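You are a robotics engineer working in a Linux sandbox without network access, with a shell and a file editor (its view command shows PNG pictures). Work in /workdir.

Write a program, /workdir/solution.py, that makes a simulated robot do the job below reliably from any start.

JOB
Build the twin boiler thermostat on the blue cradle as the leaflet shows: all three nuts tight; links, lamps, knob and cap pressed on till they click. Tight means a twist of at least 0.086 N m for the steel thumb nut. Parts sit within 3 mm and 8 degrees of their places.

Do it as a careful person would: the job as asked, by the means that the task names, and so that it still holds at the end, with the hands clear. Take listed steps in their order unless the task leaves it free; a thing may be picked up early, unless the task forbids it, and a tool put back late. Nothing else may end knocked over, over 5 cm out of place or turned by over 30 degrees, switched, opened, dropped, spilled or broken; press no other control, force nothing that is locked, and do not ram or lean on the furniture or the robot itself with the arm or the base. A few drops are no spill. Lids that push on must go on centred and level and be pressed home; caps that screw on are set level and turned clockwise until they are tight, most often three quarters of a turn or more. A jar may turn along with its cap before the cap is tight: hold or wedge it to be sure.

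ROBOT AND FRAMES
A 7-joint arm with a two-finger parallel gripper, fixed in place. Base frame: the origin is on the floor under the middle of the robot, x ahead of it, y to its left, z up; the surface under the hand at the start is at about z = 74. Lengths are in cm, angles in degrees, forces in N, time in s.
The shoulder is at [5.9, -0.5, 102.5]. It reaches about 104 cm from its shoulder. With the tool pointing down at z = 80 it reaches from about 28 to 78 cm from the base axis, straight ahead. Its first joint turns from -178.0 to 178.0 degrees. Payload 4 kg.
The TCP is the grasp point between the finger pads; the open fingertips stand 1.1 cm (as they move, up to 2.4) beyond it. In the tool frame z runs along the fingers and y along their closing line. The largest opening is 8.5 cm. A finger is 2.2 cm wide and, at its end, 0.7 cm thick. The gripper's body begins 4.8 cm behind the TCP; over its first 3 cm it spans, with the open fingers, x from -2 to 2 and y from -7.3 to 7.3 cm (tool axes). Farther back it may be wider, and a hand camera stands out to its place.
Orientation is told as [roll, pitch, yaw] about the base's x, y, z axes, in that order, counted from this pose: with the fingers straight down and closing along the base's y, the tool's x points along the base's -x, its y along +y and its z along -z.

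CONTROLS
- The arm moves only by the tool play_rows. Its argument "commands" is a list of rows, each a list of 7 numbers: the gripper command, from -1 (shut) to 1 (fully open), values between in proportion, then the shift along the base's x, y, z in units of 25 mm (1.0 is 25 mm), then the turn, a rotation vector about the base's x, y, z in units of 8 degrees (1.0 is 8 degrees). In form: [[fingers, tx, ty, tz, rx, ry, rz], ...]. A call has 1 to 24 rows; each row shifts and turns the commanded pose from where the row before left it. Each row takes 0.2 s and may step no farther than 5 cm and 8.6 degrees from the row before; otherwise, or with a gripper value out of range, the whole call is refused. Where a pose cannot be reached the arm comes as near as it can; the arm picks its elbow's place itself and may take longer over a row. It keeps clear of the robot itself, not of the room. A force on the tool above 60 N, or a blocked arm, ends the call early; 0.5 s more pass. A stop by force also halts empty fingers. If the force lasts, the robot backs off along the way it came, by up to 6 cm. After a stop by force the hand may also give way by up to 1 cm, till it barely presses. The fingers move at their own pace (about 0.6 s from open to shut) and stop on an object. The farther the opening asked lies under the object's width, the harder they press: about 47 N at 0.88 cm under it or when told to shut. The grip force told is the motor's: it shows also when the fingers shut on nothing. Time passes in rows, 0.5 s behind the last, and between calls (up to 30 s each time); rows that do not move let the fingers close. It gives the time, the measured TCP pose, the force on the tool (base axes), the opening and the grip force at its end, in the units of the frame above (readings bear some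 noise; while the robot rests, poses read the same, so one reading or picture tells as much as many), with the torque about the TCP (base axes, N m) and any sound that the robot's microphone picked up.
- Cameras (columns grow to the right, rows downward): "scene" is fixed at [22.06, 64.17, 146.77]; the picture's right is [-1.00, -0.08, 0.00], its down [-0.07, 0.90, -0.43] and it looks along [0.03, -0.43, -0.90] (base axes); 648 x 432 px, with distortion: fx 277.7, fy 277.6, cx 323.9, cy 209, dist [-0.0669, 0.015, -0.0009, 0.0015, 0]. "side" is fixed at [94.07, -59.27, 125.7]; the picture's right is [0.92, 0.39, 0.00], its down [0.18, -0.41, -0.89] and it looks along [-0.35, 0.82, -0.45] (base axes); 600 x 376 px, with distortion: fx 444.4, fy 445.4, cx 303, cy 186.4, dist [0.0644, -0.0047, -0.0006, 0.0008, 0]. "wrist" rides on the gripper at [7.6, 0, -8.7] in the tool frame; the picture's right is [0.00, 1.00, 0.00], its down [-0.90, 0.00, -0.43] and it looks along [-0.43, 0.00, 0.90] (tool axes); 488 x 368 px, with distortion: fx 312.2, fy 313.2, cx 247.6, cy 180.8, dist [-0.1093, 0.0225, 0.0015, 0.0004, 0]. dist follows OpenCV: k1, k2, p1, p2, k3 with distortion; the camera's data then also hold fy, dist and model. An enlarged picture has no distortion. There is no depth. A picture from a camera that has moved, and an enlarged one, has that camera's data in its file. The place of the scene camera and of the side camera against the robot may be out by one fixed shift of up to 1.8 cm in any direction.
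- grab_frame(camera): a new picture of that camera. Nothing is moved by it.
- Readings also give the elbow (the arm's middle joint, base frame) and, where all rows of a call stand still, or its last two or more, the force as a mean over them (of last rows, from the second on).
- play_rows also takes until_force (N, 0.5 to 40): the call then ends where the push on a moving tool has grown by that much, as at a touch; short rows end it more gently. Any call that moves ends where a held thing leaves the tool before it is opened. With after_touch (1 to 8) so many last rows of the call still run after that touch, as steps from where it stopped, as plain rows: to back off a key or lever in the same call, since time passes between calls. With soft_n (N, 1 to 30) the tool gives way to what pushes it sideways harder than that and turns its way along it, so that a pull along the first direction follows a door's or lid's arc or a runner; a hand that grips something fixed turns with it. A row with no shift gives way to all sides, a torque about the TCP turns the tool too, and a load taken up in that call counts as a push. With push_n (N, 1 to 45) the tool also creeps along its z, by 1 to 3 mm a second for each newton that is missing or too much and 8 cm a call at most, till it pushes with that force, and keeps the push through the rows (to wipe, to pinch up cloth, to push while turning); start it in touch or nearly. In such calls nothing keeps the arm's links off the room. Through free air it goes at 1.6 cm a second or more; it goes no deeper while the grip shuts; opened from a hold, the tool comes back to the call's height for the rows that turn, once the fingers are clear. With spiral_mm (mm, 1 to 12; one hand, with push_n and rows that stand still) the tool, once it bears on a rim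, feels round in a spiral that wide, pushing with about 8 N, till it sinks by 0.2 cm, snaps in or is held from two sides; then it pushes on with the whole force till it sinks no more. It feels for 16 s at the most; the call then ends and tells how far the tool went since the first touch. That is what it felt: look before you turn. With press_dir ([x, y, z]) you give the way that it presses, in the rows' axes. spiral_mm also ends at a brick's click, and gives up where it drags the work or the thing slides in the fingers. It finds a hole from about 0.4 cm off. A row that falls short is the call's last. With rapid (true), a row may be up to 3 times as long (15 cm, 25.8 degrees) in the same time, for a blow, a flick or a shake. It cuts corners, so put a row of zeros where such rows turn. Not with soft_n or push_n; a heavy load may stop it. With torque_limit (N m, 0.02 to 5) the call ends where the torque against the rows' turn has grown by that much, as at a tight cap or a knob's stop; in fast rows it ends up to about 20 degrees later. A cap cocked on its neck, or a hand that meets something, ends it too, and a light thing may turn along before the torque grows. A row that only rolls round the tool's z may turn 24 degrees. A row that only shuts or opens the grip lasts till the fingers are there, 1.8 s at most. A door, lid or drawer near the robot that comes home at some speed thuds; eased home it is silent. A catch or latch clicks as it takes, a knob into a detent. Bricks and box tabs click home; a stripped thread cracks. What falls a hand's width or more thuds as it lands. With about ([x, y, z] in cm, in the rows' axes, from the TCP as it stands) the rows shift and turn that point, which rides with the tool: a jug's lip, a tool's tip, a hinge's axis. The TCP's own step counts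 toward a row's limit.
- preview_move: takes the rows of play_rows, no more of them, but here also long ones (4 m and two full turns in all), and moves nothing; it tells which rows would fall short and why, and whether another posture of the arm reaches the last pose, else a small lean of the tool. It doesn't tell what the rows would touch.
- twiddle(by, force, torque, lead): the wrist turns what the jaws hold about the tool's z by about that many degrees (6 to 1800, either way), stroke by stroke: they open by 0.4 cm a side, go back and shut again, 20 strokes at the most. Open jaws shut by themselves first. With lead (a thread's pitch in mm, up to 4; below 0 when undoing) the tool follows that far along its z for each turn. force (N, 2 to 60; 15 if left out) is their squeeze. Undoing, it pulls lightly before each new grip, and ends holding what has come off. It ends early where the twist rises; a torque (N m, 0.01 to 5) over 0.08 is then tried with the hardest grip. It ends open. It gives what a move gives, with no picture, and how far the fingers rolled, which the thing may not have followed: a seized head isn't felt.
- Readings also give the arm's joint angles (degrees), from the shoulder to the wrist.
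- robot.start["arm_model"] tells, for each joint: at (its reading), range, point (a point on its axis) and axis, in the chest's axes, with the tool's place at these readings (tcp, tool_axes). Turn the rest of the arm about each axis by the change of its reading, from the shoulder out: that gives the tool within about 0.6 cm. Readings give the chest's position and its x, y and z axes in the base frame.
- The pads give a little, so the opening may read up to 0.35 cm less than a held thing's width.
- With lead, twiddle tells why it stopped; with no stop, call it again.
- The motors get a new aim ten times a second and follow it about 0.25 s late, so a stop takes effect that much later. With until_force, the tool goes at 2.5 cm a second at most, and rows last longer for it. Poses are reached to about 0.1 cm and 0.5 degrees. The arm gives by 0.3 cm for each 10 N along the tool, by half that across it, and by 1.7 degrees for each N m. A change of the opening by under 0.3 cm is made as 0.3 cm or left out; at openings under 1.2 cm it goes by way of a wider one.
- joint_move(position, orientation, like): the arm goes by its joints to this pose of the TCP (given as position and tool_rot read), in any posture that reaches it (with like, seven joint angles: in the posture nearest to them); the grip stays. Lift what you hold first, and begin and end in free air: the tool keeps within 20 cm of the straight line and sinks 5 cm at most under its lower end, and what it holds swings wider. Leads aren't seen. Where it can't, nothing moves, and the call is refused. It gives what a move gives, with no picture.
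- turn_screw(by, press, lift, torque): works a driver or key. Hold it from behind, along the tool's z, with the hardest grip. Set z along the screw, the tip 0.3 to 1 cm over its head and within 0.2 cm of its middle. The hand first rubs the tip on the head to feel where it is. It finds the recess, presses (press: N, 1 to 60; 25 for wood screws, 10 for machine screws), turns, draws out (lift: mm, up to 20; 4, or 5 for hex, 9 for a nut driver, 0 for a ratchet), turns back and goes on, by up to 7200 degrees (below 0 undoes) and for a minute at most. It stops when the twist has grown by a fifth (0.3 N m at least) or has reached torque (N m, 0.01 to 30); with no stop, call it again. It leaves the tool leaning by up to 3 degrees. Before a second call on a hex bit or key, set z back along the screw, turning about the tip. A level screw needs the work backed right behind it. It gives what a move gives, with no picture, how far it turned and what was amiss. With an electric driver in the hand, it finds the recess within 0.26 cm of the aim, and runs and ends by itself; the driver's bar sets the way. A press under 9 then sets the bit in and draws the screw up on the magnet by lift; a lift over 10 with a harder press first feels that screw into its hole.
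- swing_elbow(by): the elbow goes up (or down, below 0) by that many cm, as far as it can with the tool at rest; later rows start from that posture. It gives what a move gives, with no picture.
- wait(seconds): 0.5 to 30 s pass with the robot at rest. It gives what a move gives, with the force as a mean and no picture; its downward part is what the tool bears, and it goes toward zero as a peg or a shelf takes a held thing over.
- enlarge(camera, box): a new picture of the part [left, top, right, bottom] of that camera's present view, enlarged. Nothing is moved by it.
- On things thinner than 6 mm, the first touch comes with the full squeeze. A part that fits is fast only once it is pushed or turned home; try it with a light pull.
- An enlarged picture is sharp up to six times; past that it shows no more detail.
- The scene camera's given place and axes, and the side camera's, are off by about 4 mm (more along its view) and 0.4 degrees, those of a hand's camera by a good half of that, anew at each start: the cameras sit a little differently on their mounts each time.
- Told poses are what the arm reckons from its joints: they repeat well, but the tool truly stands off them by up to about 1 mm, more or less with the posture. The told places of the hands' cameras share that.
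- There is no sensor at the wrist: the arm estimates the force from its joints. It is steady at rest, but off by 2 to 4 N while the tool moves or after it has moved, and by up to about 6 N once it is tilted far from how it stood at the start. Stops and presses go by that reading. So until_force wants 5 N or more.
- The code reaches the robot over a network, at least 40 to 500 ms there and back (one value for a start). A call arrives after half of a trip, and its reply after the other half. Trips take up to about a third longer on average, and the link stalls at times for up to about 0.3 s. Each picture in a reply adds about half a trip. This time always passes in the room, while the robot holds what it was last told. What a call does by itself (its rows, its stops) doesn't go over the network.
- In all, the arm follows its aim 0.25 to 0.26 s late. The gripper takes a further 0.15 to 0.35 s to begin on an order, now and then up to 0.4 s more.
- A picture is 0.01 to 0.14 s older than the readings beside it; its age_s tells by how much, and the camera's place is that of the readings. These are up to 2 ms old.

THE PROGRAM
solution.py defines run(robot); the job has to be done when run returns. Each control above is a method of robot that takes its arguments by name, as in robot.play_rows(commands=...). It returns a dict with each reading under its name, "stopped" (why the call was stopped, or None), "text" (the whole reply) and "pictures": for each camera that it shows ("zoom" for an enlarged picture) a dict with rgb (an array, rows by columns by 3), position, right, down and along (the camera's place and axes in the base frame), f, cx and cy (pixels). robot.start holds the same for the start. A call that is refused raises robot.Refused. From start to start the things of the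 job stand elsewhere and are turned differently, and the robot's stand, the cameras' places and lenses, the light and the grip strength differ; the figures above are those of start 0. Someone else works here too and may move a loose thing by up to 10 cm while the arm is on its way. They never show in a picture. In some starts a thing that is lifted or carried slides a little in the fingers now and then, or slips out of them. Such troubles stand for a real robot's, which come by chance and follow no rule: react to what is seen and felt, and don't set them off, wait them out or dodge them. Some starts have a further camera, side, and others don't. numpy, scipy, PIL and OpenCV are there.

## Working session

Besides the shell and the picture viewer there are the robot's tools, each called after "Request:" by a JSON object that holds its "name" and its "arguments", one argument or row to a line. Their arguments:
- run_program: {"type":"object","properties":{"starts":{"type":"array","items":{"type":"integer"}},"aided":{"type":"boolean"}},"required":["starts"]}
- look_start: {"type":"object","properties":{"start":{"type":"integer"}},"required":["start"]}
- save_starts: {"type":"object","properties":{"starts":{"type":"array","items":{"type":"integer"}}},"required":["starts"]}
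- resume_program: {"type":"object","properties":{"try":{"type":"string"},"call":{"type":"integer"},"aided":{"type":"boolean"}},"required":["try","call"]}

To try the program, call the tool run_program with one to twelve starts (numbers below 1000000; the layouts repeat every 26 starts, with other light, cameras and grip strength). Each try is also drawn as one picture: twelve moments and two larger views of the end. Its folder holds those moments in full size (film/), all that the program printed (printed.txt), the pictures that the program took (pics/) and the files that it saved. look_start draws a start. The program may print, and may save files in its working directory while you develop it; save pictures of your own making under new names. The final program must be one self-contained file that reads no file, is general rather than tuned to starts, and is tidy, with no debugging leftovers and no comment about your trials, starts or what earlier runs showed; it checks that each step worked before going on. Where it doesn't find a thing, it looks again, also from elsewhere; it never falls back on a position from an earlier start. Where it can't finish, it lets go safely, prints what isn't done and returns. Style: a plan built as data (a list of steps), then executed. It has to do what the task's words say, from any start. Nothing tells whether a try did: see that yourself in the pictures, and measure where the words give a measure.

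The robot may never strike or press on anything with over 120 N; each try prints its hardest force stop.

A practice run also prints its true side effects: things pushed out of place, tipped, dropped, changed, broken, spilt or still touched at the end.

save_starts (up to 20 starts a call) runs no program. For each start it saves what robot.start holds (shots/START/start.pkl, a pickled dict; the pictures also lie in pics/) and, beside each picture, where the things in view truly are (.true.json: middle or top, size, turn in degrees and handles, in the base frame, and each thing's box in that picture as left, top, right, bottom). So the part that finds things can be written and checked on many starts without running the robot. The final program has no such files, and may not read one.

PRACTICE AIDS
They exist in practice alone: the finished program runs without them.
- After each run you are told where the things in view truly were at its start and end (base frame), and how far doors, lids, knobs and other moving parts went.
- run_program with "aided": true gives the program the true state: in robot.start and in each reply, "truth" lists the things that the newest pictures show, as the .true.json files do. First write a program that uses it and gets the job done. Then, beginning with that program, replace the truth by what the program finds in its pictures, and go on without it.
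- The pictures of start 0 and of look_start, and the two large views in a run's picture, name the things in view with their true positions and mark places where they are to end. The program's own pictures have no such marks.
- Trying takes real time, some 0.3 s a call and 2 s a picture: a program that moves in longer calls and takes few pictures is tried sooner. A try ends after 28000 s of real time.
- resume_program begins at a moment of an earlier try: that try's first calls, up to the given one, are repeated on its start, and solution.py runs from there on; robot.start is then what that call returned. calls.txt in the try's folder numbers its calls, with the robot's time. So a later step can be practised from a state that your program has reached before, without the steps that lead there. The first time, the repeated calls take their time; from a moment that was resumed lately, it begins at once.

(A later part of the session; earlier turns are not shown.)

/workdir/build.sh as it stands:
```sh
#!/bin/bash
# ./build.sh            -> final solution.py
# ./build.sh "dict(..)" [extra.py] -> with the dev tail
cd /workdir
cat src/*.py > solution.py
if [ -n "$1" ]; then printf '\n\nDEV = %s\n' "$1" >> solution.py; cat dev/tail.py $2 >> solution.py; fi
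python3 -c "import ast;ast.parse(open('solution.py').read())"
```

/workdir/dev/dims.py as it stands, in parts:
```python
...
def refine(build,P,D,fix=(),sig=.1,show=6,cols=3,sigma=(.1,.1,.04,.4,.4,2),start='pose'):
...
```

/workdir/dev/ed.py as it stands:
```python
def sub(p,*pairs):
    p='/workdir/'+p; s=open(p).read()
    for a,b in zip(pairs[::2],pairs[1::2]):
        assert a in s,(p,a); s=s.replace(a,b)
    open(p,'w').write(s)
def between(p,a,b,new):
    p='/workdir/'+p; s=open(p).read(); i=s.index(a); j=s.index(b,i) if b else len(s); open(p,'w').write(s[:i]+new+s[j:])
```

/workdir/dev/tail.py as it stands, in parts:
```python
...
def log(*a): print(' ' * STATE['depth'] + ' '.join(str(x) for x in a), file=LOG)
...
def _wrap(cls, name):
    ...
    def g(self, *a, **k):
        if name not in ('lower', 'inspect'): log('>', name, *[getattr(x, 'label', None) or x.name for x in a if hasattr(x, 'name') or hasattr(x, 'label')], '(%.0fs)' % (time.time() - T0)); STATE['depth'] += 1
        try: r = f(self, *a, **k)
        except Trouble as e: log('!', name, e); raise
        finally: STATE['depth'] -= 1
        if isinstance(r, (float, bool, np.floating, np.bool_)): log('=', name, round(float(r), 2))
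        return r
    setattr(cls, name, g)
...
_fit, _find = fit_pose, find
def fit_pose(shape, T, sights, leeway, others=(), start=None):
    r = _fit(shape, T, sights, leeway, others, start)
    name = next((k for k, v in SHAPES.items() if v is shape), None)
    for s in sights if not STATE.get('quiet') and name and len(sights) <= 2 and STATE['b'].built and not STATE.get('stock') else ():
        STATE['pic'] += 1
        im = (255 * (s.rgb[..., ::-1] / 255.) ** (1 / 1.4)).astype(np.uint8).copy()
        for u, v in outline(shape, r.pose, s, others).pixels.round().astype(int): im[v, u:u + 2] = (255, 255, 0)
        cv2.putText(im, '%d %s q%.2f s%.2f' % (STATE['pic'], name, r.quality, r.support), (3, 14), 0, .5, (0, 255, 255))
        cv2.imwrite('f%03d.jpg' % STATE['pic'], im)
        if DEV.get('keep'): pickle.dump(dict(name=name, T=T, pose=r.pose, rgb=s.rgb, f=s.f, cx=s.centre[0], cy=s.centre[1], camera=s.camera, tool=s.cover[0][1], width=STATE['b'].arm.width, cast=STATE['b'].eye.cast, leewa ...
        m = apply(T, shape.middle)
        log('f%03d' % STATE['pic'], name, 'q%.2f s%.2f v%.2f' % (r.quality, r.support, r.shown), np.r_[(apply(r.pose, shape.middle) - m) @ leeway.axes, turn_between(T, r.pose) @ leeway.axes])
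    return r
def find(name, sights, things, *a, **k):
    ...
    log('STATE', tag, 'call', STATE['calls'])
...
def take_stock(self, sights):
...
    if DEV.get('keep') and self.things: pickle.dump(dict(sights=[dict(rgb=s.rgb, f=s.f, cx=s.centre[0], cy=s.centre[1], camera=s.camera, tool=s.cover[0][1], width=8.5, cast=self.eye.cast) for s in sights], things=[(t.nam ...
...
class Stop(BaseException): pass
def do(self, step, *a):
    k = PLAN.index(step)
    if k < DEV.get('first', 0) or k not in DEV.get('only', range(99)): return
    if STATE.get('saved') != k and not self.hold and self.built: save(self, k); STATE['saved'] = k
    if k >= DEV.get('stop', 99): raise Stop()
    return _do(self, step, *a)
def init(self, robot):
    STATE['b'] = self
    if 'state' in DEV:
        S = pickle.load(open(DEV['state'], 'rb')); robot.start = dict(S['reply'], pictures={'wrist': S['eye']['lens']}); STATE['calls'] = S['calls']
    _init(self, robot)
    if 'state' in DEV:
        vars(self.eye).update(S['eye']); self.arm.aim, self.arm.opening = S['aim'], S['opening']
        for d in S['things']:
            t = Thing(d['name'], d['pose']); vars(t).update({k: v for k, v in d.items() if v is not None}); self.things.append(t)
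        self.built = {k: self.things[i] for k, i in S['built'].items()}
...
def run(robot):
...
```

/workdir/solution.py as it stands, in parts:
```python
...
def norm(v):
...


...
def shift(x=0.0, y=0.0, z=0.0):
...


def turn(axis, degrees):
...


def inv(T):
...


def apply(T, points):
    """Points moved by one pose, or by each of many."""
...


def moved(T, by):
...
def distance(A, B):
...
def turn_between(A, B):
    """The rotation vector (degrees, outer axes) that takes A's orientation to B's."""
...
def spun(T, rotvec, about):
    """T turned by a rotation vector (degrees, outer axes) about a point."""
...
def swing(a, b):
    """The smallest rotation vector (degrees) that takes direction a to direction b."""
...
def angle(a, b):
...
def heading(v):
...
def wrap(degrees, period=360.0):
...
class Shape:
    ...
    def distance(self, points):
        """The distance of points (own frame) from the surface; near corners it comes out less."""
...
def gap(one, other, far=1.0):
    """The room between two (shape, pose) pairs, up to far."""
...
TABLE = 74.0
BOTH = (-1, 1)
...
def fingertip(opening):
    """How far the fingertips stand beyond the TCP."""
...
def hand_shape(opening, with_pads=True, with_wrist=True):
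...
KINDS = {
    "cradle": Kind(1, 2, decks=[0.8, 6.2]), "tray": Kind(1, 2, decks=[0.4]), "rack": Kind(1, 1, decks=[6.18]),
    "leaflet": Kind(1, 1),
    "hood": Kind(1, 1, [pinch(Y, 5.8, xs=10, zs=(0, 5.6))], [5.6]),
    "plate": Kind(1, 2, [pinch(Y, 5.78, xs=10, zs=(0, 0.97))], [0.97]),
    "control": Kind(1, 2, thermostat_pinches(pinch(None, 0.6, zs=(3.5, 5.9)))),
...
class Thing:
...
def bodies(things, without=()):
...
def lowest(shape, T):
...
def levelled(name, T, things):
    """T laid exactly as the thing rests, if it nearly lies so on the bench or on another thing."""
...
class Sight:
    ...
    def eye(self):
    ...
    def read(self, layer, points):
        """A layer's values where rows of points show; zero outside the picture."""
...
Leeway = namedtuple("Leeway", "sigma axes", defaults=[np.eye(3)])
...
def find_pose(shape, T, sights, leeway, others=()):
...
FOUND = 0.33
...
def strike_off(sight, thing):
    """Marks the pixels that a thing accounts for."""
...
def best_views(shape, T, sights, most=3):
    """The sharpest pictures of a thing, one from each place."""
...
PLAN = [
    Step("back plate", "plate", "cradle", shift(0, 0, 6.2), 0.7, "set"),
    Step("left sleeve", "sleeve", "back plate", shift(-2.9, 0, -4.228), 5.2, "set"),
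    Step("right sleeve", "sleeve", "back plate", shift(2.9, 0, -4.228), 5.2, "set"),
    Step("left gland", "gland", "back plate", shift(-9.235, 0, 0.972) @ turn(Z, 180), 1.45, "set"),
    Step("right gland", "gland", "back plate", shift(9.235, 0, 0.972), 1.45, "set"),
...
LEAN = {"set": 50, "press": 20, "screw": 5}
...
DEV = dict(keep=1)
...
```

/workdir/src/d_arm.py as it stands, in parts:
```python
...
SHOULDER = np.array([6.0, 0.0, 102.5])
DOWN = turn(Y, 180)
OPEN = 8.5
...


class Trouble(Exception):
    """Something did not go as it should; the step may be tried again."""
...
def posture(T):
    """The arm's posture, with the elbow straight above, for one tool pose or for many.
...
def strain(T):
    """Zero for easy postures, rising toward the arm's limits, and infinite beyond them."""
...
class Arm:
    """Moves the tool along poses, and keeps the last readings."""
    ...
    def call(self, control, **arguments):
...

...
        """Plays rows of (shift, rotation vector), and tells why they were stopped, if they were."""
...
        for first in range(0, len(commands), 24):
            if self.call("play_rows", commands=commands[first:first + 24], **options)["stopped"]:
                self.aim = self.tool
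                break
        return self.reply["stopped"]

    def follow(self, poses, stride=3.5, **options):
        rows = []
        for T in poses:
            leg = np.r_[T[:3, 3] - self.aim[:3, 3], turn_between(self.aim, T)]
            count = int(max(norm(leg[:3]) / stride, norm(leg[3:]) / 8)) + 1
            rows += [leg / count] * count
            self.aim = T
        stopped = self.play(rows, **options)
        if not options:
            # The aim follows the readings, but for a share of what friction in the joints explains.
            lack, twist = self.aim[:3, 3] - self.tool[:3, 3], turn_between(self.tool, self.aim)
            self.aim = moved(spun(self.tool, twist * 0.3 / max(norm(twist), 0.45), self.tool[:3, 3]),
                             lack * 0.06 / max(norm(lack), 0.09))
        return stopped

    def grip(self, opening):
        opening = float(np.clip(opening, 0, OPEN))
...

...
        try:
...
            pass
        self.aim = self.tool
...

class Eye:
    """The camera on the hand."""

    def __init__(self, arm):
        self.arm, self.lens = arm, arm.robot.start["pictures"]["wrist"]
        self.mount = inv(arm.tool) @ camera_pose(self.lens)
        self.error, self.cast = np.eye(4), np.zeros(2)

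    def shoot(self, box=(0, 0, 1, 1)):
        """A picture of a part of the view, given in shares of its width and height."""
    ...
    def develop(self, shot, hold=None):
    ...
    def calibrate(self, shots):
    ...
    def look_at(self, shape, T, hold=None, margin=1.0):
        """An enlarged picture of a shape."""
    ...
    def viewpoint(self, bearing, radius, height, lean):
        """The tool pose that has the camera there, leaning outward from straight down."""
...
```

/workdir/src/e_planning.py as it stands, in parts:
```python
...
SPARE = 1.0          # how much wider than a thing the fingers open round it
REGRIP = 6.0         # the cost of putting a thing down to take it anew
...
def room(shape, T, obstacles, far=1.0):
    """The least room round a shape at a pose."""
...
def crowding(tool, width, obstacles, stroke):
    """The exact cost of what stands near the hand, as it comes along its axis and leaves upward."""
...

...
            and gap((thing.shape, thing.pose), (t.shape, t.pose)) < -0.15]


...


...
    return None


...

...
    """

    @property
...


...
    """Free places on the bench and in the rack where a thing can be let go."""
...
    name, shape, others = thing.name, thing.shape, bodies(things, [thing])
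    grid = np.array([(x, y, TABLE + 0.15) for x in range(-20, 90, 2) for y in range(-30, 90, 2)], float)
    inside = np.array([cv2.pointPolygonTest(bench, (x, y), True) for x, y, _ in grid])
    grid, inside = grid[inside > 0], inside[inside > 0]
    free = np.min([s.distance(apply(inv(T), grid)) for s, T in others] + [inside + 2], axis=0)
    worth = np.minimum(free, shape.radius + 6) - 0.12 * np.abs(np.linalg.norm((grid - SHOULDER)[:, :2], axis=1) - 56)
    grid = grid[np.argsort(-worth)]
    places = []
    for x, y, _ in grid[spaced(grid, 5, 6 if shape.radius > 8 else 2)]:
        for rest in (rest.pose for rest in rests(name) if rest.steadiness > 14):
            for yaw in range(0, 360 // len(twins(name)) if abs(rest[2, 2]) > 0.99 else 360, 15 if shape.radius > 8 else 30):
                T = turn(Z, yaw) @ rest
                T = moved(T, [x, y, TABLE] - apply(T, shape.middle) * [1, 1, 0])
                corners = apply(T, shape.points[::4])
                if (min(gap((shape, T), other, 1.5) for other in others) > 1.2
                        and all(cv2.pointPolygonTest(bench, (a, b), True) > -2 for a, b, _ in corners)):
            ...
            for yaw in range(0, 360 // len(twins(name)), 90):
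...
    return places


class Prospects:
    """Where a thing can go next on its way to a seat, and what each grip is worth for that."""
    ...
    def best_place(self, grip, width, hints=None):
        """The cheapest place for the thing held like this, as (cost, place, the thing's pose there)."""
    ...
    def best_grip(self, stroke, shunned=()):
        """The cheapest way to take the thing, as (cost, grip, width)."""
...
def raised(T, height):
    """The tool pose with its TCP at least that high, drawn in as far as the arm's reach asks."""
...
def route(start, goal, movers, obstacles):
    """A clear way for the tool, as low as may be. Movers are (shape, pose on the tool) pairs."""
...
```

```bash
cd /workdir
cat > src/g_senses.py <<'EOF'


# ---------------------------------------------------------------------------------------------
# Keeping track of the bench
# ---------------------------------------------------------------------------------------------
SURVEY = [(8, 55, -10), (42, 55, -10), (76, 55, -10), (80, 72, 5), (55, 72, 5), (28, 72, 5), (2, 72, 5)]
TILES = [(0, 0, 1, 1), (0, 0.03, 0.575, 0.6), (0.425, 0.03, 1, 0.6)]
Hold = namedtuple("Hold", "thing grip width")


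class Lookout:
    """Knows where the things are, moves the hand clear of them, and looks for those that are lost."""

    def __init__(self, robot):
        self.arm = Arm(robot)
        self.eye = Eye(self.arm)
        self.things, self.hold, self.lost, self.mirages = [], None, None, []

    def others(self, *things):
        return bodies(self.things, things + (self.hold[:1] if self.hold else ()))

    def loose(self, name=None):
        return [t for t in self.things if t.kind.pinches and not t.built_in and name in (None, t.name)]

    def lose(self, thing, near):
        self.things.remove(thing)
        self.hold, self.lost = None, near

    def check_hold(self):
        if self.hold and self.arm.width < self.hold.width - 0.42:
            thing = self.hold.thing
            self.lose(thing, self.arm.tool[:3, 3])
            raise Trouble(f"the {thing.name} slipped out of the fingers")

    def travel(self, goal):
        arm = self.arm
        if distance(arm.aim, goal) < 0.3 and norm(turn_between(arm.aim, goal)) < 1:
            return
        movers = [(hand_shape(round(max(arm.opening, arm.width), 1)), np.eye(4))]
        movers += [(self.hold.thing.shape, inv(self.hold.grip))] if self.hold else []
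        stopped = arm.follow(route(arm.aim, goal, movers, self.others()))
        self.check_hold()
        if stopped or distance(arm.tool, goal) > 1 or norm(turn_between(arm.tool, goal)) > 3:
            arm.follow([raised(arm.aim, TABLE + 28)])
            arm.unwind()
            self.check_hold()
            raise Trouble(f"the arm did not arrive ({stopped or 'out of reach'})")

    def look_down(self, point, height):
        """Takes the camera that far above a point, or as near to there as the arm reaches."""
        x, y, _ = point - SHOULDER
        lean = float(np.clip(1.5 * (np.hypot(x, y) - 68), 0, 30))
        radius = max(np.hypot(x, y) - 2 - height * np.tan(np.radians(lean)), 45)
        self.travel(self.eye.viewpoint(heading([x, y]), radius, point[2] + height, lean))
        self.arm.grip(OPEN)

    def survey(self, aside=0):
        """Looks over the whole bench, from viewpoints that far aside of the usual ones, and takes stock."""
        shots = []
        for bearing, radius, lean in SURVEY:
            self.travel(self.eye.viewpoint(bearing + aside, radius, TABLE + 44, lean))
            self.arm.grip(OPEN)
            shots += [self.eye.shoot(box) for box in TILES]
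        if not self.things:
            self.eye.calibrate(shots[::len(TILES)])
        self.take_stock([self.eye.develop(shot) for shot in shots])

    def look_round(self):
        """Takes stock near where something was lost."""
        self.look_down(np.r_[self.lost[:2], TABLE], 38)
        self.lost = None
        self.take_stock([self.eye.develop(self.eye.shoot(box)) for box in TILES])

    def take_stock(self, sights):
        """Drops the things that aren't where they were, and adds the missing ones that show."""
        for thing in self.loose():
            views = best_views(thing.shape, thing.pose, sights)
            fit = fit_pose(thing.shape, thing.pose, views, Leeway([0.15] * 3 + [0.5] * 3), self.others(thing))
            if fit.shown > 0.6 and fit.quality < FOUND + 0.1:
                self.things.remove(thing)
        for thing, sight in itertools.product(self.things, sights):
            strike_off(sight, thing)
        for fallen, (name, kind) in itertools.product((False, True), KINDS.items()):
            for _ in range(kind.count - sum(t.name == name for t in self.things)):
                matches = [Thing(name, fit.pose) for fit in find(name, sights, self.things, fallen) if fit.quality > FOUND]
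                matches = [t for t in matches if not any(m.name == name and norm(m.middle - t.middle) < 2 for m in self.mirages)]
                if not matches:
                    break
                thing = matches[0]
                self.place_model(thing, thing.pose, next((t.pose for t in self.things if t.name == "tray"), thing.pose))
                self.things.append(thing)
                for sight in sights:
                    strike_off(sight, thing)

    def place_model(self, thing, T, model):
        """Takes over a measured pose, laid level if it nearly is, and turned like the model."""
        level = levelled(thing.name, T, [t for t in self.things if t is not thing])
        thing.pose = like(thing.name, T if level is None else level, model)
        return level is not None

    def relocate(self, thing):
        """Measures a loose thing anew from where the hand is, and tells if it is there."""
        sight, others = self.eye.look_at(thing.shape, thing.pose, margin=1.5), self.others(thing)
        lean = 1.0 if levelled(thing.name, thing.pose, self.things) is not None else 4.0
        fit = find_pose(thing.shape, thing.pose, [sight], Leeway([0.35, 0.35, 0.2, lean, lean, 5]), others)
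        if fit.quality < 0.5:
            return False
        if self.place_model(thing, fit.pose, thing.pose):
            flat = fit_pose(thing.shape, thing.pose, [sight], Leeway([0.3, 0.3, 0.03, 0.02, 0.02, 3]), others)
            thing.pose = like(thing.name, flat.pose, thing.pose)
        return True

    def examine(self, thing):
        """Looks at a loose thing from above, to tell which way it lies."""
        self.look_down(thing.middle, 24 + 0.5 * thing.shape.radius)
        sight, rest = self.eye.look_at(thing.shape, thing.pose, margin=3), [t for t in self.things if t is not thing]
        for other in rest:
            strike_off(sight, other)
        matches = find(thing.name, [sight], rest, thing.pose[2, 2] < 0.9, thing.middle)
        if not matches or matches[0].quality < FOUND:
            self.mirages.append(thing)
            self.lose(thing, thing.middle)
            raise Trouble(f"the {thing.name} is not where it was")
        self.place_model(thing, matches[0].pose, thing.pose)
        thing.examined = True

    def measure_hold(self):
        """Measures how the thing lies in the fingers: as it was taken, slid along them, or swung round."""
        thing, grip, width = self.hold
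        tool, others = self.arm.tool, self.others()
        T, axes = tool @ inv(grip), tool[:3, :3]
        sight, slide = self.eye.look_at(thing.shape, T, margin=1.5), Leeway([0.15, 0.05, 0.5, 1, 8, 2], axes)
        fit = fit_pose(thing.shape, T, [sight], Leeway([0.05, 0.05, 0.07, 0.5, 1, 1], axes), others)
        for swings in ([0], range(-60, 61, 20)):
            for swung in (spun(T, a * axes[:, 1], apply(tool, (fingertip(width) - 0.5) * Z)) for a in swings):
                slid = find_pose(thing.shape, swung, [sight], slide, others)
                fit = slid if slid.support > fit.support + 0.08 else fit
            if fit.support > 0.5:
                break
        self.hold = Hold(thing, inv(fit.pose if thing.kind.fold else like(thing.name, fit.pose, T)) @ tool, width)

    def measure_holder(self, holder, lookouts):
        """Measures what a thing is to go on, from postures like the one in which it will be put there."""
        group = [t for t in self.things if t.built_in] if holder.built_in else [holder]
        main = next(t for name in ("hood", "plate", "cradle", holder.name) for t in group if t.name == name)
        stages = [(main, group, [0.2, 0.2, 0.02, 0.05, 0.05, 0.5]), (holder, [holder], [0.05, 0.05, 0.02, 0.2, 0.2, 1])]
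        stages, views = stages[:1 + (holder is not main)], []
        for tool in lookouts:
            self.travel(tool)
            views.append([self.eye.look_at(body.shape, body.pose, self.hold) for body, _, _ in stages])
        for (body, moving, leeway), sights in zip(stages, zip(*views)):
            fit = (find_pose if body is main else fit_pose)(body.shape, body.pose, sights, Leeway(leeway), self.others(body))
            if body is main and fit.support < 0.35:
                raise Trouble(f"the {body.name} does not show where it should")
            change = fit.pose @ inv(body.pose)
            for thing in moving:
                thing.pose = change @ thing.pose

    def inspect(self, thing, rise=0.0):
        """Checks that a thing that was let go sits in its place, or at most that much higher; tells by how much."""
        seat, others = thing.pose, self.others(thing)
        sight, halfway = self.eye.look_at(thing.shape, seat), moved(seat, rise / 2 * Z)
        fit = find_pose(thing.shape, halfway, [sight], Leeway([0.08, 0.08, 0.04 + rise / 2, 1, 1, 2]), others)
        off = apply(fit.pose, thing.shape.middle) - thing.middle
        if fit.support < 0.45 or norm(off[:2]) > 0.28 or off[2] > rise + 0.25 or angle(fit.pose[:3, 2], Z) > 6:
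            thing.examined = False
            if not self.relocate(thing):
                self.lose(thing, thing.middle)
            raise Trouble(f"the {thing.name} does not sit in its place")
        return off[2]
EOF
cat > src/h_handling.py <<'EOF'


# ---------------------------------------------------------------------------------------------
# Taking things and putting them down
# ---------------------------------------------------------------------------------------------
class Handler(Lookout):
    """Brings loose things to a seat or out of the way."""

    def choose_grip(self, thing, seat, things):
        """The grip and its width with which to take a thing from among these things, if there is one."""
        if way_out(thing, things) is None:
            return None, None
        choice, rise = (np.inf,), depth_in(thing, things) + 1.5
        if seat:
            choice = Prospects(thing, things, seat, []).best_grip(rise, thing.shunned)
        if choice[0] > REGRIP + 3:
            choice = Prospects(thing, things, seat, stations(thing, things)).best_grip(rise, thing.shunned)
        return choice[1:]

    def make_room(self, thing, seat):
        """Does something about a thing that cannot be taken as it lies."""
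        if thing.shunned:
            thing.shunned = []
            return
        neighbours = [(gap((thing.shape, thing.pose), (t.shape, t.pose), 6), t) for t in self.loose() if t is not thing]
        neighbours = [t for space, t in sorted(neighbours, key=lambda pair: pair[0]) if space < 6]
        for gone in [[t] for t in neighbours] + [neighbours] * (len(neighbours) > 1):
            if self.choose_grip(thing, seat, [t for t in self.things if t not in gone])[0] is not None:
                for other in gone:
                    if self.choose_grip(other, None, self.things)[0] is not None:
                        self.carry(other, None)
                        return
        self.rake(thing)

    def rake(self, thing):
        raise Trouble(f"the {thing.name} cannot be taken where it lies")

    def line_up(self, thing, seat):
        """Brings the open fingers over a thing, and gives the grip and its width."""
        for _ in range(7):
            if thing.pose[2, 2] < 0.9 and not thing.examined:
                self.examine(thing)
            grip, width = self.choose_grip(thing, seat, self.things)
            if grip is None:
                self.make_room(thing, seat)
                continue
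            planned, self.arm.opening = thing.pose @ grip, width + SPARE
            self.travel(planned @ shift(z=-5))
            if not self.relocate(thing):
                thing.shunned += [planned] * thing.examined
                self.examine(thing)
            elif (distance(thing.pose @ grip, planned) < 1.0
                  and np.isfinite(crowding(thing.pose @ grip, width, self.others(thing), 1.5))):
                return grip, width
        raise Trouble(f"no way is found to take the {thing.name}")

    def take(self, thing, seat):
        """Takes hold of a thing in a way that suits the seat, and lifts it."""
        arm, (grip, width) = self.arm, self.line_up(thing, seat)
        tool = thing.pose @ grip
        arm.follow([tool @ shift(z=-2.5)])
        met = arm.follow([tool], stride=0.5, until_force=9)
        if not met:
            arm.grip(width - 0.9)
        if met or abs(arm.width - width + 0.05) > 0.3:
            arm.grip(width + SPARE)
            self.back_off()
            thing.examined, thing.shunned = False, thing.shunned + [tool]
            raise Trouble(f"the fingers did not close on the {thing.name} as they should")
        self.hold = Hold(thing, grip @ shift(*(inv(tool) @ arm.tool)[:3, 3] * [1, 0, 1]), width)
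        thing.shunned = []
        arm.follow([moved(tool, by) for by in way_out(thing, self.things, tool, width) or [1.5 * Z]], stride=1.0)
        self.check_hold()

    def choose_place(self, seat):
        """The place to which the held thing goes next, and its pose there."""
        thing, grip, width = self.hold
        cost, place, T = Prospects(thing, self.things, seat, []).best_place(grip, width) if seat else (np.inf, None, None)
        if cost > REGRIP + 3:
            cost, place, T = Prospects(thing, self.things, seat, stations(thing, self.things)).best_place(grip, width)
        if place is None and seat:
            return self.choose_place(None)
        if place is None:
            raise Trouble(f"there is no place for the {thing.name} as it is held")
        return place, T

    def bring(self, seat):
        """Carries the held thing over the seat, or over a place on the way to it, and lines it up."""
        thing = self.hold.thing
        for _ in range(3):
            place, T = self.choose_place(seat)
            hover, twin = moved(T, (place.stroke + 1.5) * Z) @ self.hold.grip, inv(place.pose) @ T
            if place.holder:
                aside = [moved(hover, 8 * s * T[:3, 1] + Z) for s in BOTH]
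                self.measure_holder(place.holder, aside if thing.shape.radius > 8 else [hover])
            self.travel(hover)
            self.measure_hold()
            T = place.pose @ twin
            if np.isfinite(crowding(T @ self.hold.grip, self.hold.width, self.others(), place.stroke)):
                for height, stride in ((1.2, 1.0), (0.35, 0.5)):
                    self.arm.follow([moved(T, (place.stroke + height) * Z) @ self.hold.grip], stride)
                    self.check_hold()
                return place, T
        raise Trouble(f"the {thing.name} keeps shifting in the fingers")

    def height_over(self, T):
        return (self.arm.tool @ inv(self.hold.grip))[2, 3] - T[2, 3]

    def lower(self, T, stroke):
        """Lowers the held thing till it touches, and tells how far above the pose T it has stopped."""
        arm = self.arm
        for height, stride in [(stroke - 0.7, 0.15), (0.3, 0.5)] * (stroke > 2) + [(-0.6, 0.15)]:
            if self.height_over(T) > height + 0.1:
                if arm.follow([moved(arm.aim, (height - self.height_over(T)) * Z)], stride, until_force=7):
                    break
        self.check_hold()
        return self.height_over(T)

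    def insert(self, T, stroke, proud):
        """Lowers the held thing to about that far above the pose T, feeling its way in if it catches."""
        left = self.lower(T, stroke)
        for _ in range(3):
            if left < proud:
                return
            guided = self.arm.feel_in(12)
            before, left = left, self.lower(T, stroke)
            if guided and left < proud + 0.15:
                return
            if left > before - 0.1:
                break
        self.arm.follow([moved(self.arm.aim, (stroke + 1.5 - left) * Z)], stride=1.0)
        raise Trouble(f"the {self.hold.thing.name} stops {left:.1f} cm above its place")

    def let_go(self, T):
        thing, _, width = self.hold
        self.arm.grip(width + 0.7)
        thing.pose, self.hold = T, None

    def back_off(self):
        self.arm.follow([self.arm.tool @ shift(z=-5)], stride=1.5)

    def carry(self, thing, seat):
        """Takes a thing over its seat, by way of other places if it has to be taken anew; with no seat, aside."""
        for _ in range(4):
            if not self.hold:
                self.take(thing, seat)
            place, T = self.bring(seat)
            if place is seat:
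                return T
            self.insert(T, place.stroke, 0.6 if place.holder else 2.0)
            self.let_go(T)
            self.back_off()
            if seat is None:
                return T
        raise Trouble(f"the {thing.name} could not be turned the right way")
EOF
git rm -q --cached src/g_builder.py 2>/dev/null; mv src/g_builder.py dev/old_builder.py
cat > src/i_builder.py <<'EOF'


# ---------------------------------------------------------------------------------------------
# Doing the steps
# ---------------------------------------------------------------------------------------------
SWEEP = 100          # degrees that the fingers turn a nut in one stroke
PITCH = 0.08         # of the studs' thread
THREAD = 0.48        # how far above its seat a nut meets the thread
TIGHT = 0.12         # N m, with a margin over the twist that the job asks for
ATTEMPTS = 8


class Builder(Handler):
    def __init__(self, robot):
        super().__init__(robot)
        self.built = {}

    def set(self, step, T):
        thing = self.hold.thing
        self.insert(T, step.stroke, 0.25)
        self.let_go(T)
        self.back_off()
        self.inspect(thing)

    def press(self, step, T):
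        arm, thing = self.arm, self.hold.thing
        self.insert(T, step.stroke, step.stroke - 0.2)
        home = arm.push_home(self.height_over(T), (22, 40))
        self.let_go(T)
        self.back_off()
        self.inspect(thing, 0 if home else step.stroke)
        if not home and not self.press_with_tips(thing):
            raise Trouble(f"the {thing.name} does not go home")

    def press_with_tips(self, thing):
        """Presses on a thing's top with the shut fingers, and tells if it is home."""
        arm, top = self.arm, thing.pose @ shift(z=thing.shape.high[2] + fingertip(0))
        tool = min((top @ turn(Z, a) @ DOWN for a in range(0, 360, 15)),
                   key=lambda T: norm(turn_between(arm.tool, T)) / 90 + strain(T)
                   - 5 * room(hand_shape(0.0), moved(T, -0.3 * Z), self.others(thing), 0.4))
        arm.grip(0)
        self.travel(moved(tool, 3 * Z))
        home = arm.push_home(arm.tool[2, 3] - tool[2, 3], (30, 40, 40), stride=0.3)
        left = arm.tool[2, 3] - tool[2, 3]
        self.back_off()
        return home or left < 0.15

    def screw(self, step, T):
        """Starts a nut, runs it down with light strokes, and has the wrist confirm that it is tight."""
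        arm, (nut, _, width) = self.arm, self.hold
        self.insert(T, step.stroke, THREAD + 0.15)
        start, axis = arm.aim, T[:3, 3]
        arm.follow([moved(spun(start, -SWEEP * Z, axis), -0.2 * Z)])
        self.let_go(T)
        home = moved(spun(start, swing(start[:3, 2], -Z), axis), 0)
        home[:3, 3] = axis + (fingertip(width) + 0.3) * Z
        for turned in range(SWEEP, int(1.7 * 360 * THREAD / PITCH), 2 * SWEEP):
            arm.follow([home])
            arm.spin(width, SWEEP, 2)
            if turned > 0.75 * 360 * THREAD / PITCH:
                arm.follow([spun(home, -0.3 * SWEEP * Z, axis)])
                if arm.tighten(0.4 * SWEEP, TIGHT, PITCH):
                    break
        else:
            self.back_off()
            self.inspect(nut)
            raise Trouble("the nut does not get tight")
        self.back_off()
        self.inspect(nut)

    def clear_seat(self, part, seat):
        """Puts aside the loose things that would be in the part's way, or shut in by it."""
        placed = Thing(part.name, seat.pose)
        for thing in self.loose():
            space = gap((placed.shape, placed.pose), (thing.shape, thing.pose), 8)
            if thing is not part and space < 8:
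                then = [t for t in self.things if t is not part] + [placed]
                if space < 0.5 or self.choose_grip(thing, None, then)[0] is None:
                    self.carry(thing, None)

    def stock_up(self, name, attempt):
        """Looks for what is lost, and for the part that is needed if it isn't known where it is."""
        lost = self.lost is not None
        if lost:
            self.look_round()
        missing = any(sum(t.name == key for t in self.things) < kind.count for key, kind in KINDS.items())
        if lost and missing or not self.loose(name) or "cradle" not in self.built:
            self.survey(6 * (attempt % 3 - 1) if attempt else 0)
        for cradle in (t for t in self.things if t.name == "cradle"):
            cradle.built_in, self.built["cradle"] = True, cradle
        if not self.loose(name) or "cradle" not in self.built:
            self.mirages = []
            raise Trouble(f"the {name if 'cradle' in self.built else 'cradle'} is not to be seen")

    def do(self, step, attempt):
        if self.hold and (self.hold.thing.name != step.part or attempt % 3 == 2):
            self.carry(self.hold.thing, None)
        if not self.hold:
            self.stock_up(step.part, attempt)
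        holder = self.built[step.holder]
        seat = Place(step.seat, step.stroke, LEAN[step.finish], holder, SWEEP * (step.finish == "screw"))
        part = self.hold.thing if self.hold else min(self.loose(step.part), key=lambda t: norm(t.middle - seat.pose[:3, 3]))
        if not self.hold:
            self.clear_seat(part, seat)
        getattr(self, step.finish)(step, self.carry(part, seat))
        part.pose, part.built_in, self.built[step.label] = seat.pose, True, part

    def complete(self, step):
        """Does a step, trying again as long as that makes sense, and tells if it is done."""
        for attempt in range(ATTEMPTS):
            try:
                self.do(step, attempt)
                return True
            except (Trouble, self.arm.robot.Refused) as trouble:
                print(f"{step.label}: {trouble}")
        return False

    def withdraw(self):
        """Puts down what the hand still holds, and takes the hand clear."""
        try:
            if self.hold:
                self.carry(self.hold.thing, None)
        except Trouble as trouble:
            print(trouble)
        self.arm.follow([raised(self.arm.aim, TABLE + 28)])


def run(robot):
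    builder = Builder(robot)
    for number, step in enumerate(PLAN):
        if not builder.complete(step):
            print("Not done:", ", ".join(rest.label for rest in PLAN[number:]))
            break
    builder.withdraw()
EOF
python3 - <<'EOF'
from dev.ed import *
between('src/d_arm.py','    def play(self','class Eye','''    def play(self, rows, openings=None, **options):
        """Plays rows of (shift, rotation vector), and tells why they were stopped, if they were."""
        fingers = np.clip(2 * np.array(openings or [self.opening] * len(rows)) / OPEN - 1, -1, 1)
        commands = np.c_[fingers, np.array(rows) / [2.5, 2.5, 2.5, 8, 8, 8]].tolist()
        for first in range(0, len(commands), 24):
            if self.call("play_rows", commands=commands[first:first + 24], **options)["stopped"]:
                self.aim = self.tool
                break
        return self.reply["stopped"]

    def follow(self, poses, stride=3.5, **options):
        rows = []
        for T in poses:
            leg = np.r_[T[:3, 3] - self.aim[:3, 3], turn_between(self.aim, T)]
            count = int(max(norm(leg[:3]) / stride, norm(leg[3:]) / 8)) + 1
            rows += [leg / count] * count
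            self.aim = T
        stopped = self.play(rows, **options)
        if not options:
            # The aim follows the readings, but for a share of what friction in the joints explains.
            lack, twist = self.aim[:3, 3] - self.tool[:3, 3], turn_between(self.tool, self.aim)
            self.aim = moved(spun(self.tool, twist * 0.3 / max(norm(twist), 0.45), self.tool[:3, 3]),
                             lack * 0.06 / max(norm(lack), 0.09))
        return stopped

    def grip(self, opening):
        opening = float(np.clip(opening, 0, OPEN))
        if opening != self.opening:
            self.opening = opening
            self.play([STILL] * 2)

    def unwind(self):
        """Brings the elbow back to the top, with the tool staying where it is."""
        pan, _, roll, bend, _ = posture(self.tool)[1]
        yaw = self.reply["tool_rot"][2]
        try:
            self.call("joint_move", position=self.reply["position"], orientation=self.reply["tool_rot"],
                      like=[pan, 30, 0, 90, roll, bend, wrap(yaw + 180 - pan)])
        except self.robot.Refused:
            pass
        self.aim = self.tool

    def ease_off(self):
        """Rises till the hand hardly bears on anything."""
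        for _ in range(3):
            if self.reply["wrist_force"][2] > 5:
                self.play([np.r_[0, 0, 0.028 * self.reply["wrist_force"][2], 0, 0, 0]])
        self.aim = self.tool

    def feel_in(self, force):
        """Feels round for the hole under a held thing and pushes it in; tells if the hole was felt."""
        self.play([STILL] * 3, push_n=force, spiral_mm=3, press_dir=[0, 0, -1])
        guided = "two sides" in self.reply["text"]
        self.ease_off()
        return guided

    def push_home(self, depth, forces, stride=0.2):
        """Pushes down toward that depth with each force in turn, till something is heard to click."""
        floor, home = self.tool[2, 3] - depth, False
        for force in forces:
            goal = moved(self.aim, (floor - self.aim[2, 3] - 0.6 - 0.04 * force) * Z)
            while not home and distance(self.aim, goal) > 0.05:
                leg = moved(self.aim, max(goal[2, 3] - self.aim[2, 3], -23.5 * stride) * Z)
                stopped = self.follow([leg], stride, until_force=force)
                home = "snap" in self.reply["text"] or "click" in self.reply["text"]
                if stopped:
                    break
            self.ease_off()
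        return home

    def spin(self, width, sweep, strokes):
        """Turns a nut clockwise with so light a grip that the pads slip once it is tight."""
        roll = np.r_[0, 0, 0, 0, 0, sweep / 5]
        self.opening = width + 0.7
        self.play(([STILL] + [-roll] * 5 + [STILL] + [roll] * 5) * strokes,
                  ([width - 0.3] * 6 + [self.opening] * 6) * strokes)

    def tighten(self, sweep, torque, pitch):
        """Turns a nut on by a short stroke, and tells if the twist has reached that torque."""
        self.call("twiddle", by=sweep, force=15, torque=torque, lead=10 * pitch)
        self.aim = self.tool
        return "rose to the torque" in self.reply["text"]


''')
sub('src/d_arm.py','OPEN = 8.5\n','OPEN = 8.5\nSTILL = np.zeros(6)\n')
between('src/e_planning.py','# A place to put a thing','    name, shape, others = thing.name','''def holders(thing, things):
    """The things in whose holes a thing stands, or on whose pins."""
    return [t for t in things if t is not thing and (t.built_in or t.name == "rack") and thing.pose[2, 2] > 0.9
            and gap((thing.shape, thing.pose), (t.shape, t.pose)) < -0.15]


def depth_in(thing, things):
    """How far a thing must rise to be free of its holders."""
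    return max([0] + [t.pose[2, 3] + t.shape.high[2] - lowest(thing.shape, thing.pose) for t in holders(thing, things)])


def way_out(thing, things, tool=None, width=None):
    """The shifts that lift a thing to where nothing is over it, or None if it is shut in."""
    if holders(thing, things):
        return [(depth_in(thing, things) + 1.5) * thing.pose[:3, 2]]
    movers = [(thing.shape, thing.pose)] + ([] if tool is None else [(hand_shape(width), tool)])
    pairs = [(shape, T, other, min(gap((shape, T), other), 0.15) - 0.1) for shape, T in movers
             for other in bodies(things, [thing]) if gap((shape, moved(T, 3 * Z)), other, 6) < 6]
    for far, bearing in [(0, 0)] + list(itertools.product((1, 2, 3.5), range(0, 360, 45))):
        aside = apply(turn(Z, bearing), [far, 0, 0.5])
        if all(gap((shape, moved(T, by)), other) > least for shape, T, other, least in pairs
               for by in [aside / 2] + [aside + rise * Z for rise in (0, 0.5, 1, 2, 3, 4, 5, 6)]):
            return [0.5 * Z, aside, aside + Z]
    return None


class Place(namedtuple("Place", "spot stroke lean holder sweep", defaults=[None, None, 0])):
    """Where to put a thing: on the bench or on a holder.

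    The stroke is how far above its spot the thing starts to meet what is there. The tool may lean
    by so much, and must be free to turn the thing by the sweep.
    """

    @property
    def pose(self):
        return self.holder.pose @ self.spot if self.holder else self.spot


def stations(thing, things):
    """Free places on the bench and in the rack where a thing can be let go."""
    bench = cv2.convexHull(np.vstack([apply(t.pose, t.shape.points)[:, :2] for t in things]).astype(np.float32))
''')
sub('src/e_planning.py','''                T = rack.pose @ shift(x, 0, z) @ turn(Z, yaw)
                if room(shape, moved(T, 0.5 * Z), bodies(things, [thing, rack])) > 0.3:
                    places.append(Place(T, rack.pose[2, 3] + 6.18 - lowest(shape, T), holder=rack))
''','''                spot = shift(x, 0, z) @ turn(Z, yaw)
                if room(shape, rack.pose @ shift(z=0.5) @ spot, bodies(things, [thing, rack])) > 0.3:
                    places.append(Place(spot, rack.shape.high[2] - lowest(shape, spot), holder=rack))
''')
s=open('dev/tail.py').read()
a=s.index('for _n in list(vars(Builder))'); b=s.index('_fit, _find')
s=s[:a]+'''for _c in (Lookout, Handler, Builder):
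    for _n in list(vars(_c)):
        if _n in ('survey', 'look_round', 'examine', 'make_room', 'rake', 'take', 'bring', 'lower', 'set', 'press', 'screw', 'press_with_tips', 'do', 'inspect', 'withdraw', 'carry'): _wrap(_c, _n)
'''+s[b:]
s=s.replace(" and STATE['b'].bench is not None"," and STATE['b'].built and not STATE.get('stock')").replace(", bench=b.bench","").replace("self.arm.aim, self.arm.opening, self.bench = S['aim'], S['opening'], S['bench']","self.arm.aim, self.arm.opening = S['aim'], S['opening']")
s=s.replace("_do, _init, _begin, _run = Builder.do, Builder.__init__, Builder.begin, run","""_stock = Lookout.take_stock
def take_stock(self, sights):
    STATE['stock'] = True; before = list(self.things)
    if DEV.get('keep') and self.things: pickle.dump(dict(sights=[dict(rgb=s.rgb, f=s.f, cx=s.centre[0], cy=s.centre[1], camera=s.camera, tool=s.cover[0][1], width=8.5, cast=self.eye.cast) for s in sights], things=[(t.name, t.pose, t.built_in) for t in self.things]), open('stock%03d.pkl' % STATE['calls'], 'wb'))
    _stock(self, sights); STATE['stock'] = False
    log('stock: dropped', [t.name for t in before if t not in self.things], 'missing', [k for k, v in KINDS.items() if sum(t.name == k for t in self.things) < v.count])
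Lookout.take_stock = take_stock
_do, _init, _run = Builder.do, Builder.__init__, run""")
s=s.replace("Builder.do, Builder.__init__, Builder.begin = do, init, lambda self: None if 'state' in DEV else _begin(self)","Builder.do, Builder.__init__ = do, init")
s=s.replace("if STATE.get('saved') != k and not self.hold:","if STATE.get('saved') != k and not self.hold and self.built:")
s=s.replace("        log('>', name,","        if name not in ('lower', 'inspect'): log('>', name,")
open('dev/tail.py','w').write(s)
EOF
./build.sh "dict(keep=1)"; python3 -c "
exec(open('/workdir/solution.py').read().split('DEV = ')[0])"; python3 -m pyflakes solution.py 2>&1 | head
```

```text
python3.13: No module named pyflakes
```

```bash
cd /workdir; ls; wc -l src/*.py; cat build.sh; cat lg.sh; cat res.sh
```

```text
build.sh
det.py
dev
dev_common.py
lg.sh
mont.py
pics
plan_t.py
res.sh
runs
shots
solution.py
src
start0
t.py
t1.py
v.png
v2.png
  250 src/a_geometry.py
  155 src/b1_parts.py
  116 src/b2_kinds.py
  250 src/c1_vision.py
  160 src/c2_finding.py
  199 src/d_arm.py
  273 src/e_planning.py
   30 src/f_plan.py
  170 src/g_senses.py
  155 src/h_handling.py
  134 src/i_builder.py
 1892 total
#!/bin/bash
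# ./build.sh            -> final solution.py
# ./build.sh "dict(..)" [extra.py] -> with the dev tail
cd /workdir
cat src/*.py > solution.py
if [ -n "$1" ]; then printf '\n\nDEV = %s\n' "$1" >> solution.py; cat dev/tail.py $2 >> solution.py; fi
python3 -c "import ast;ast.parse(open('solution.py').read())"
#!/bin/bash
# lg.sh RUN [from [to]] : the log without tracebacks
grep -v '^  File\|^ *[~^][~^]*$' $(ls -d /workdir/runs/$1* | head -1)/log.txt | sed -n "${2:-1},${3:-\$}p" | cut -c1-${W:-230}
#!/bin/bash
# res.sh RUN K STOP [extra.py] : build for resuming RUN before step K; prints the call to resume from
R=$(ls -d /workdir/runs/$1* | head -1)
/workdir/build.sh "dict(stop=$3,keep=1,state='$R/state_$2.pkl',first=$2)" $4
echo $(basename $R) $(grep "^STATE $2 " $R/log.txt)
```

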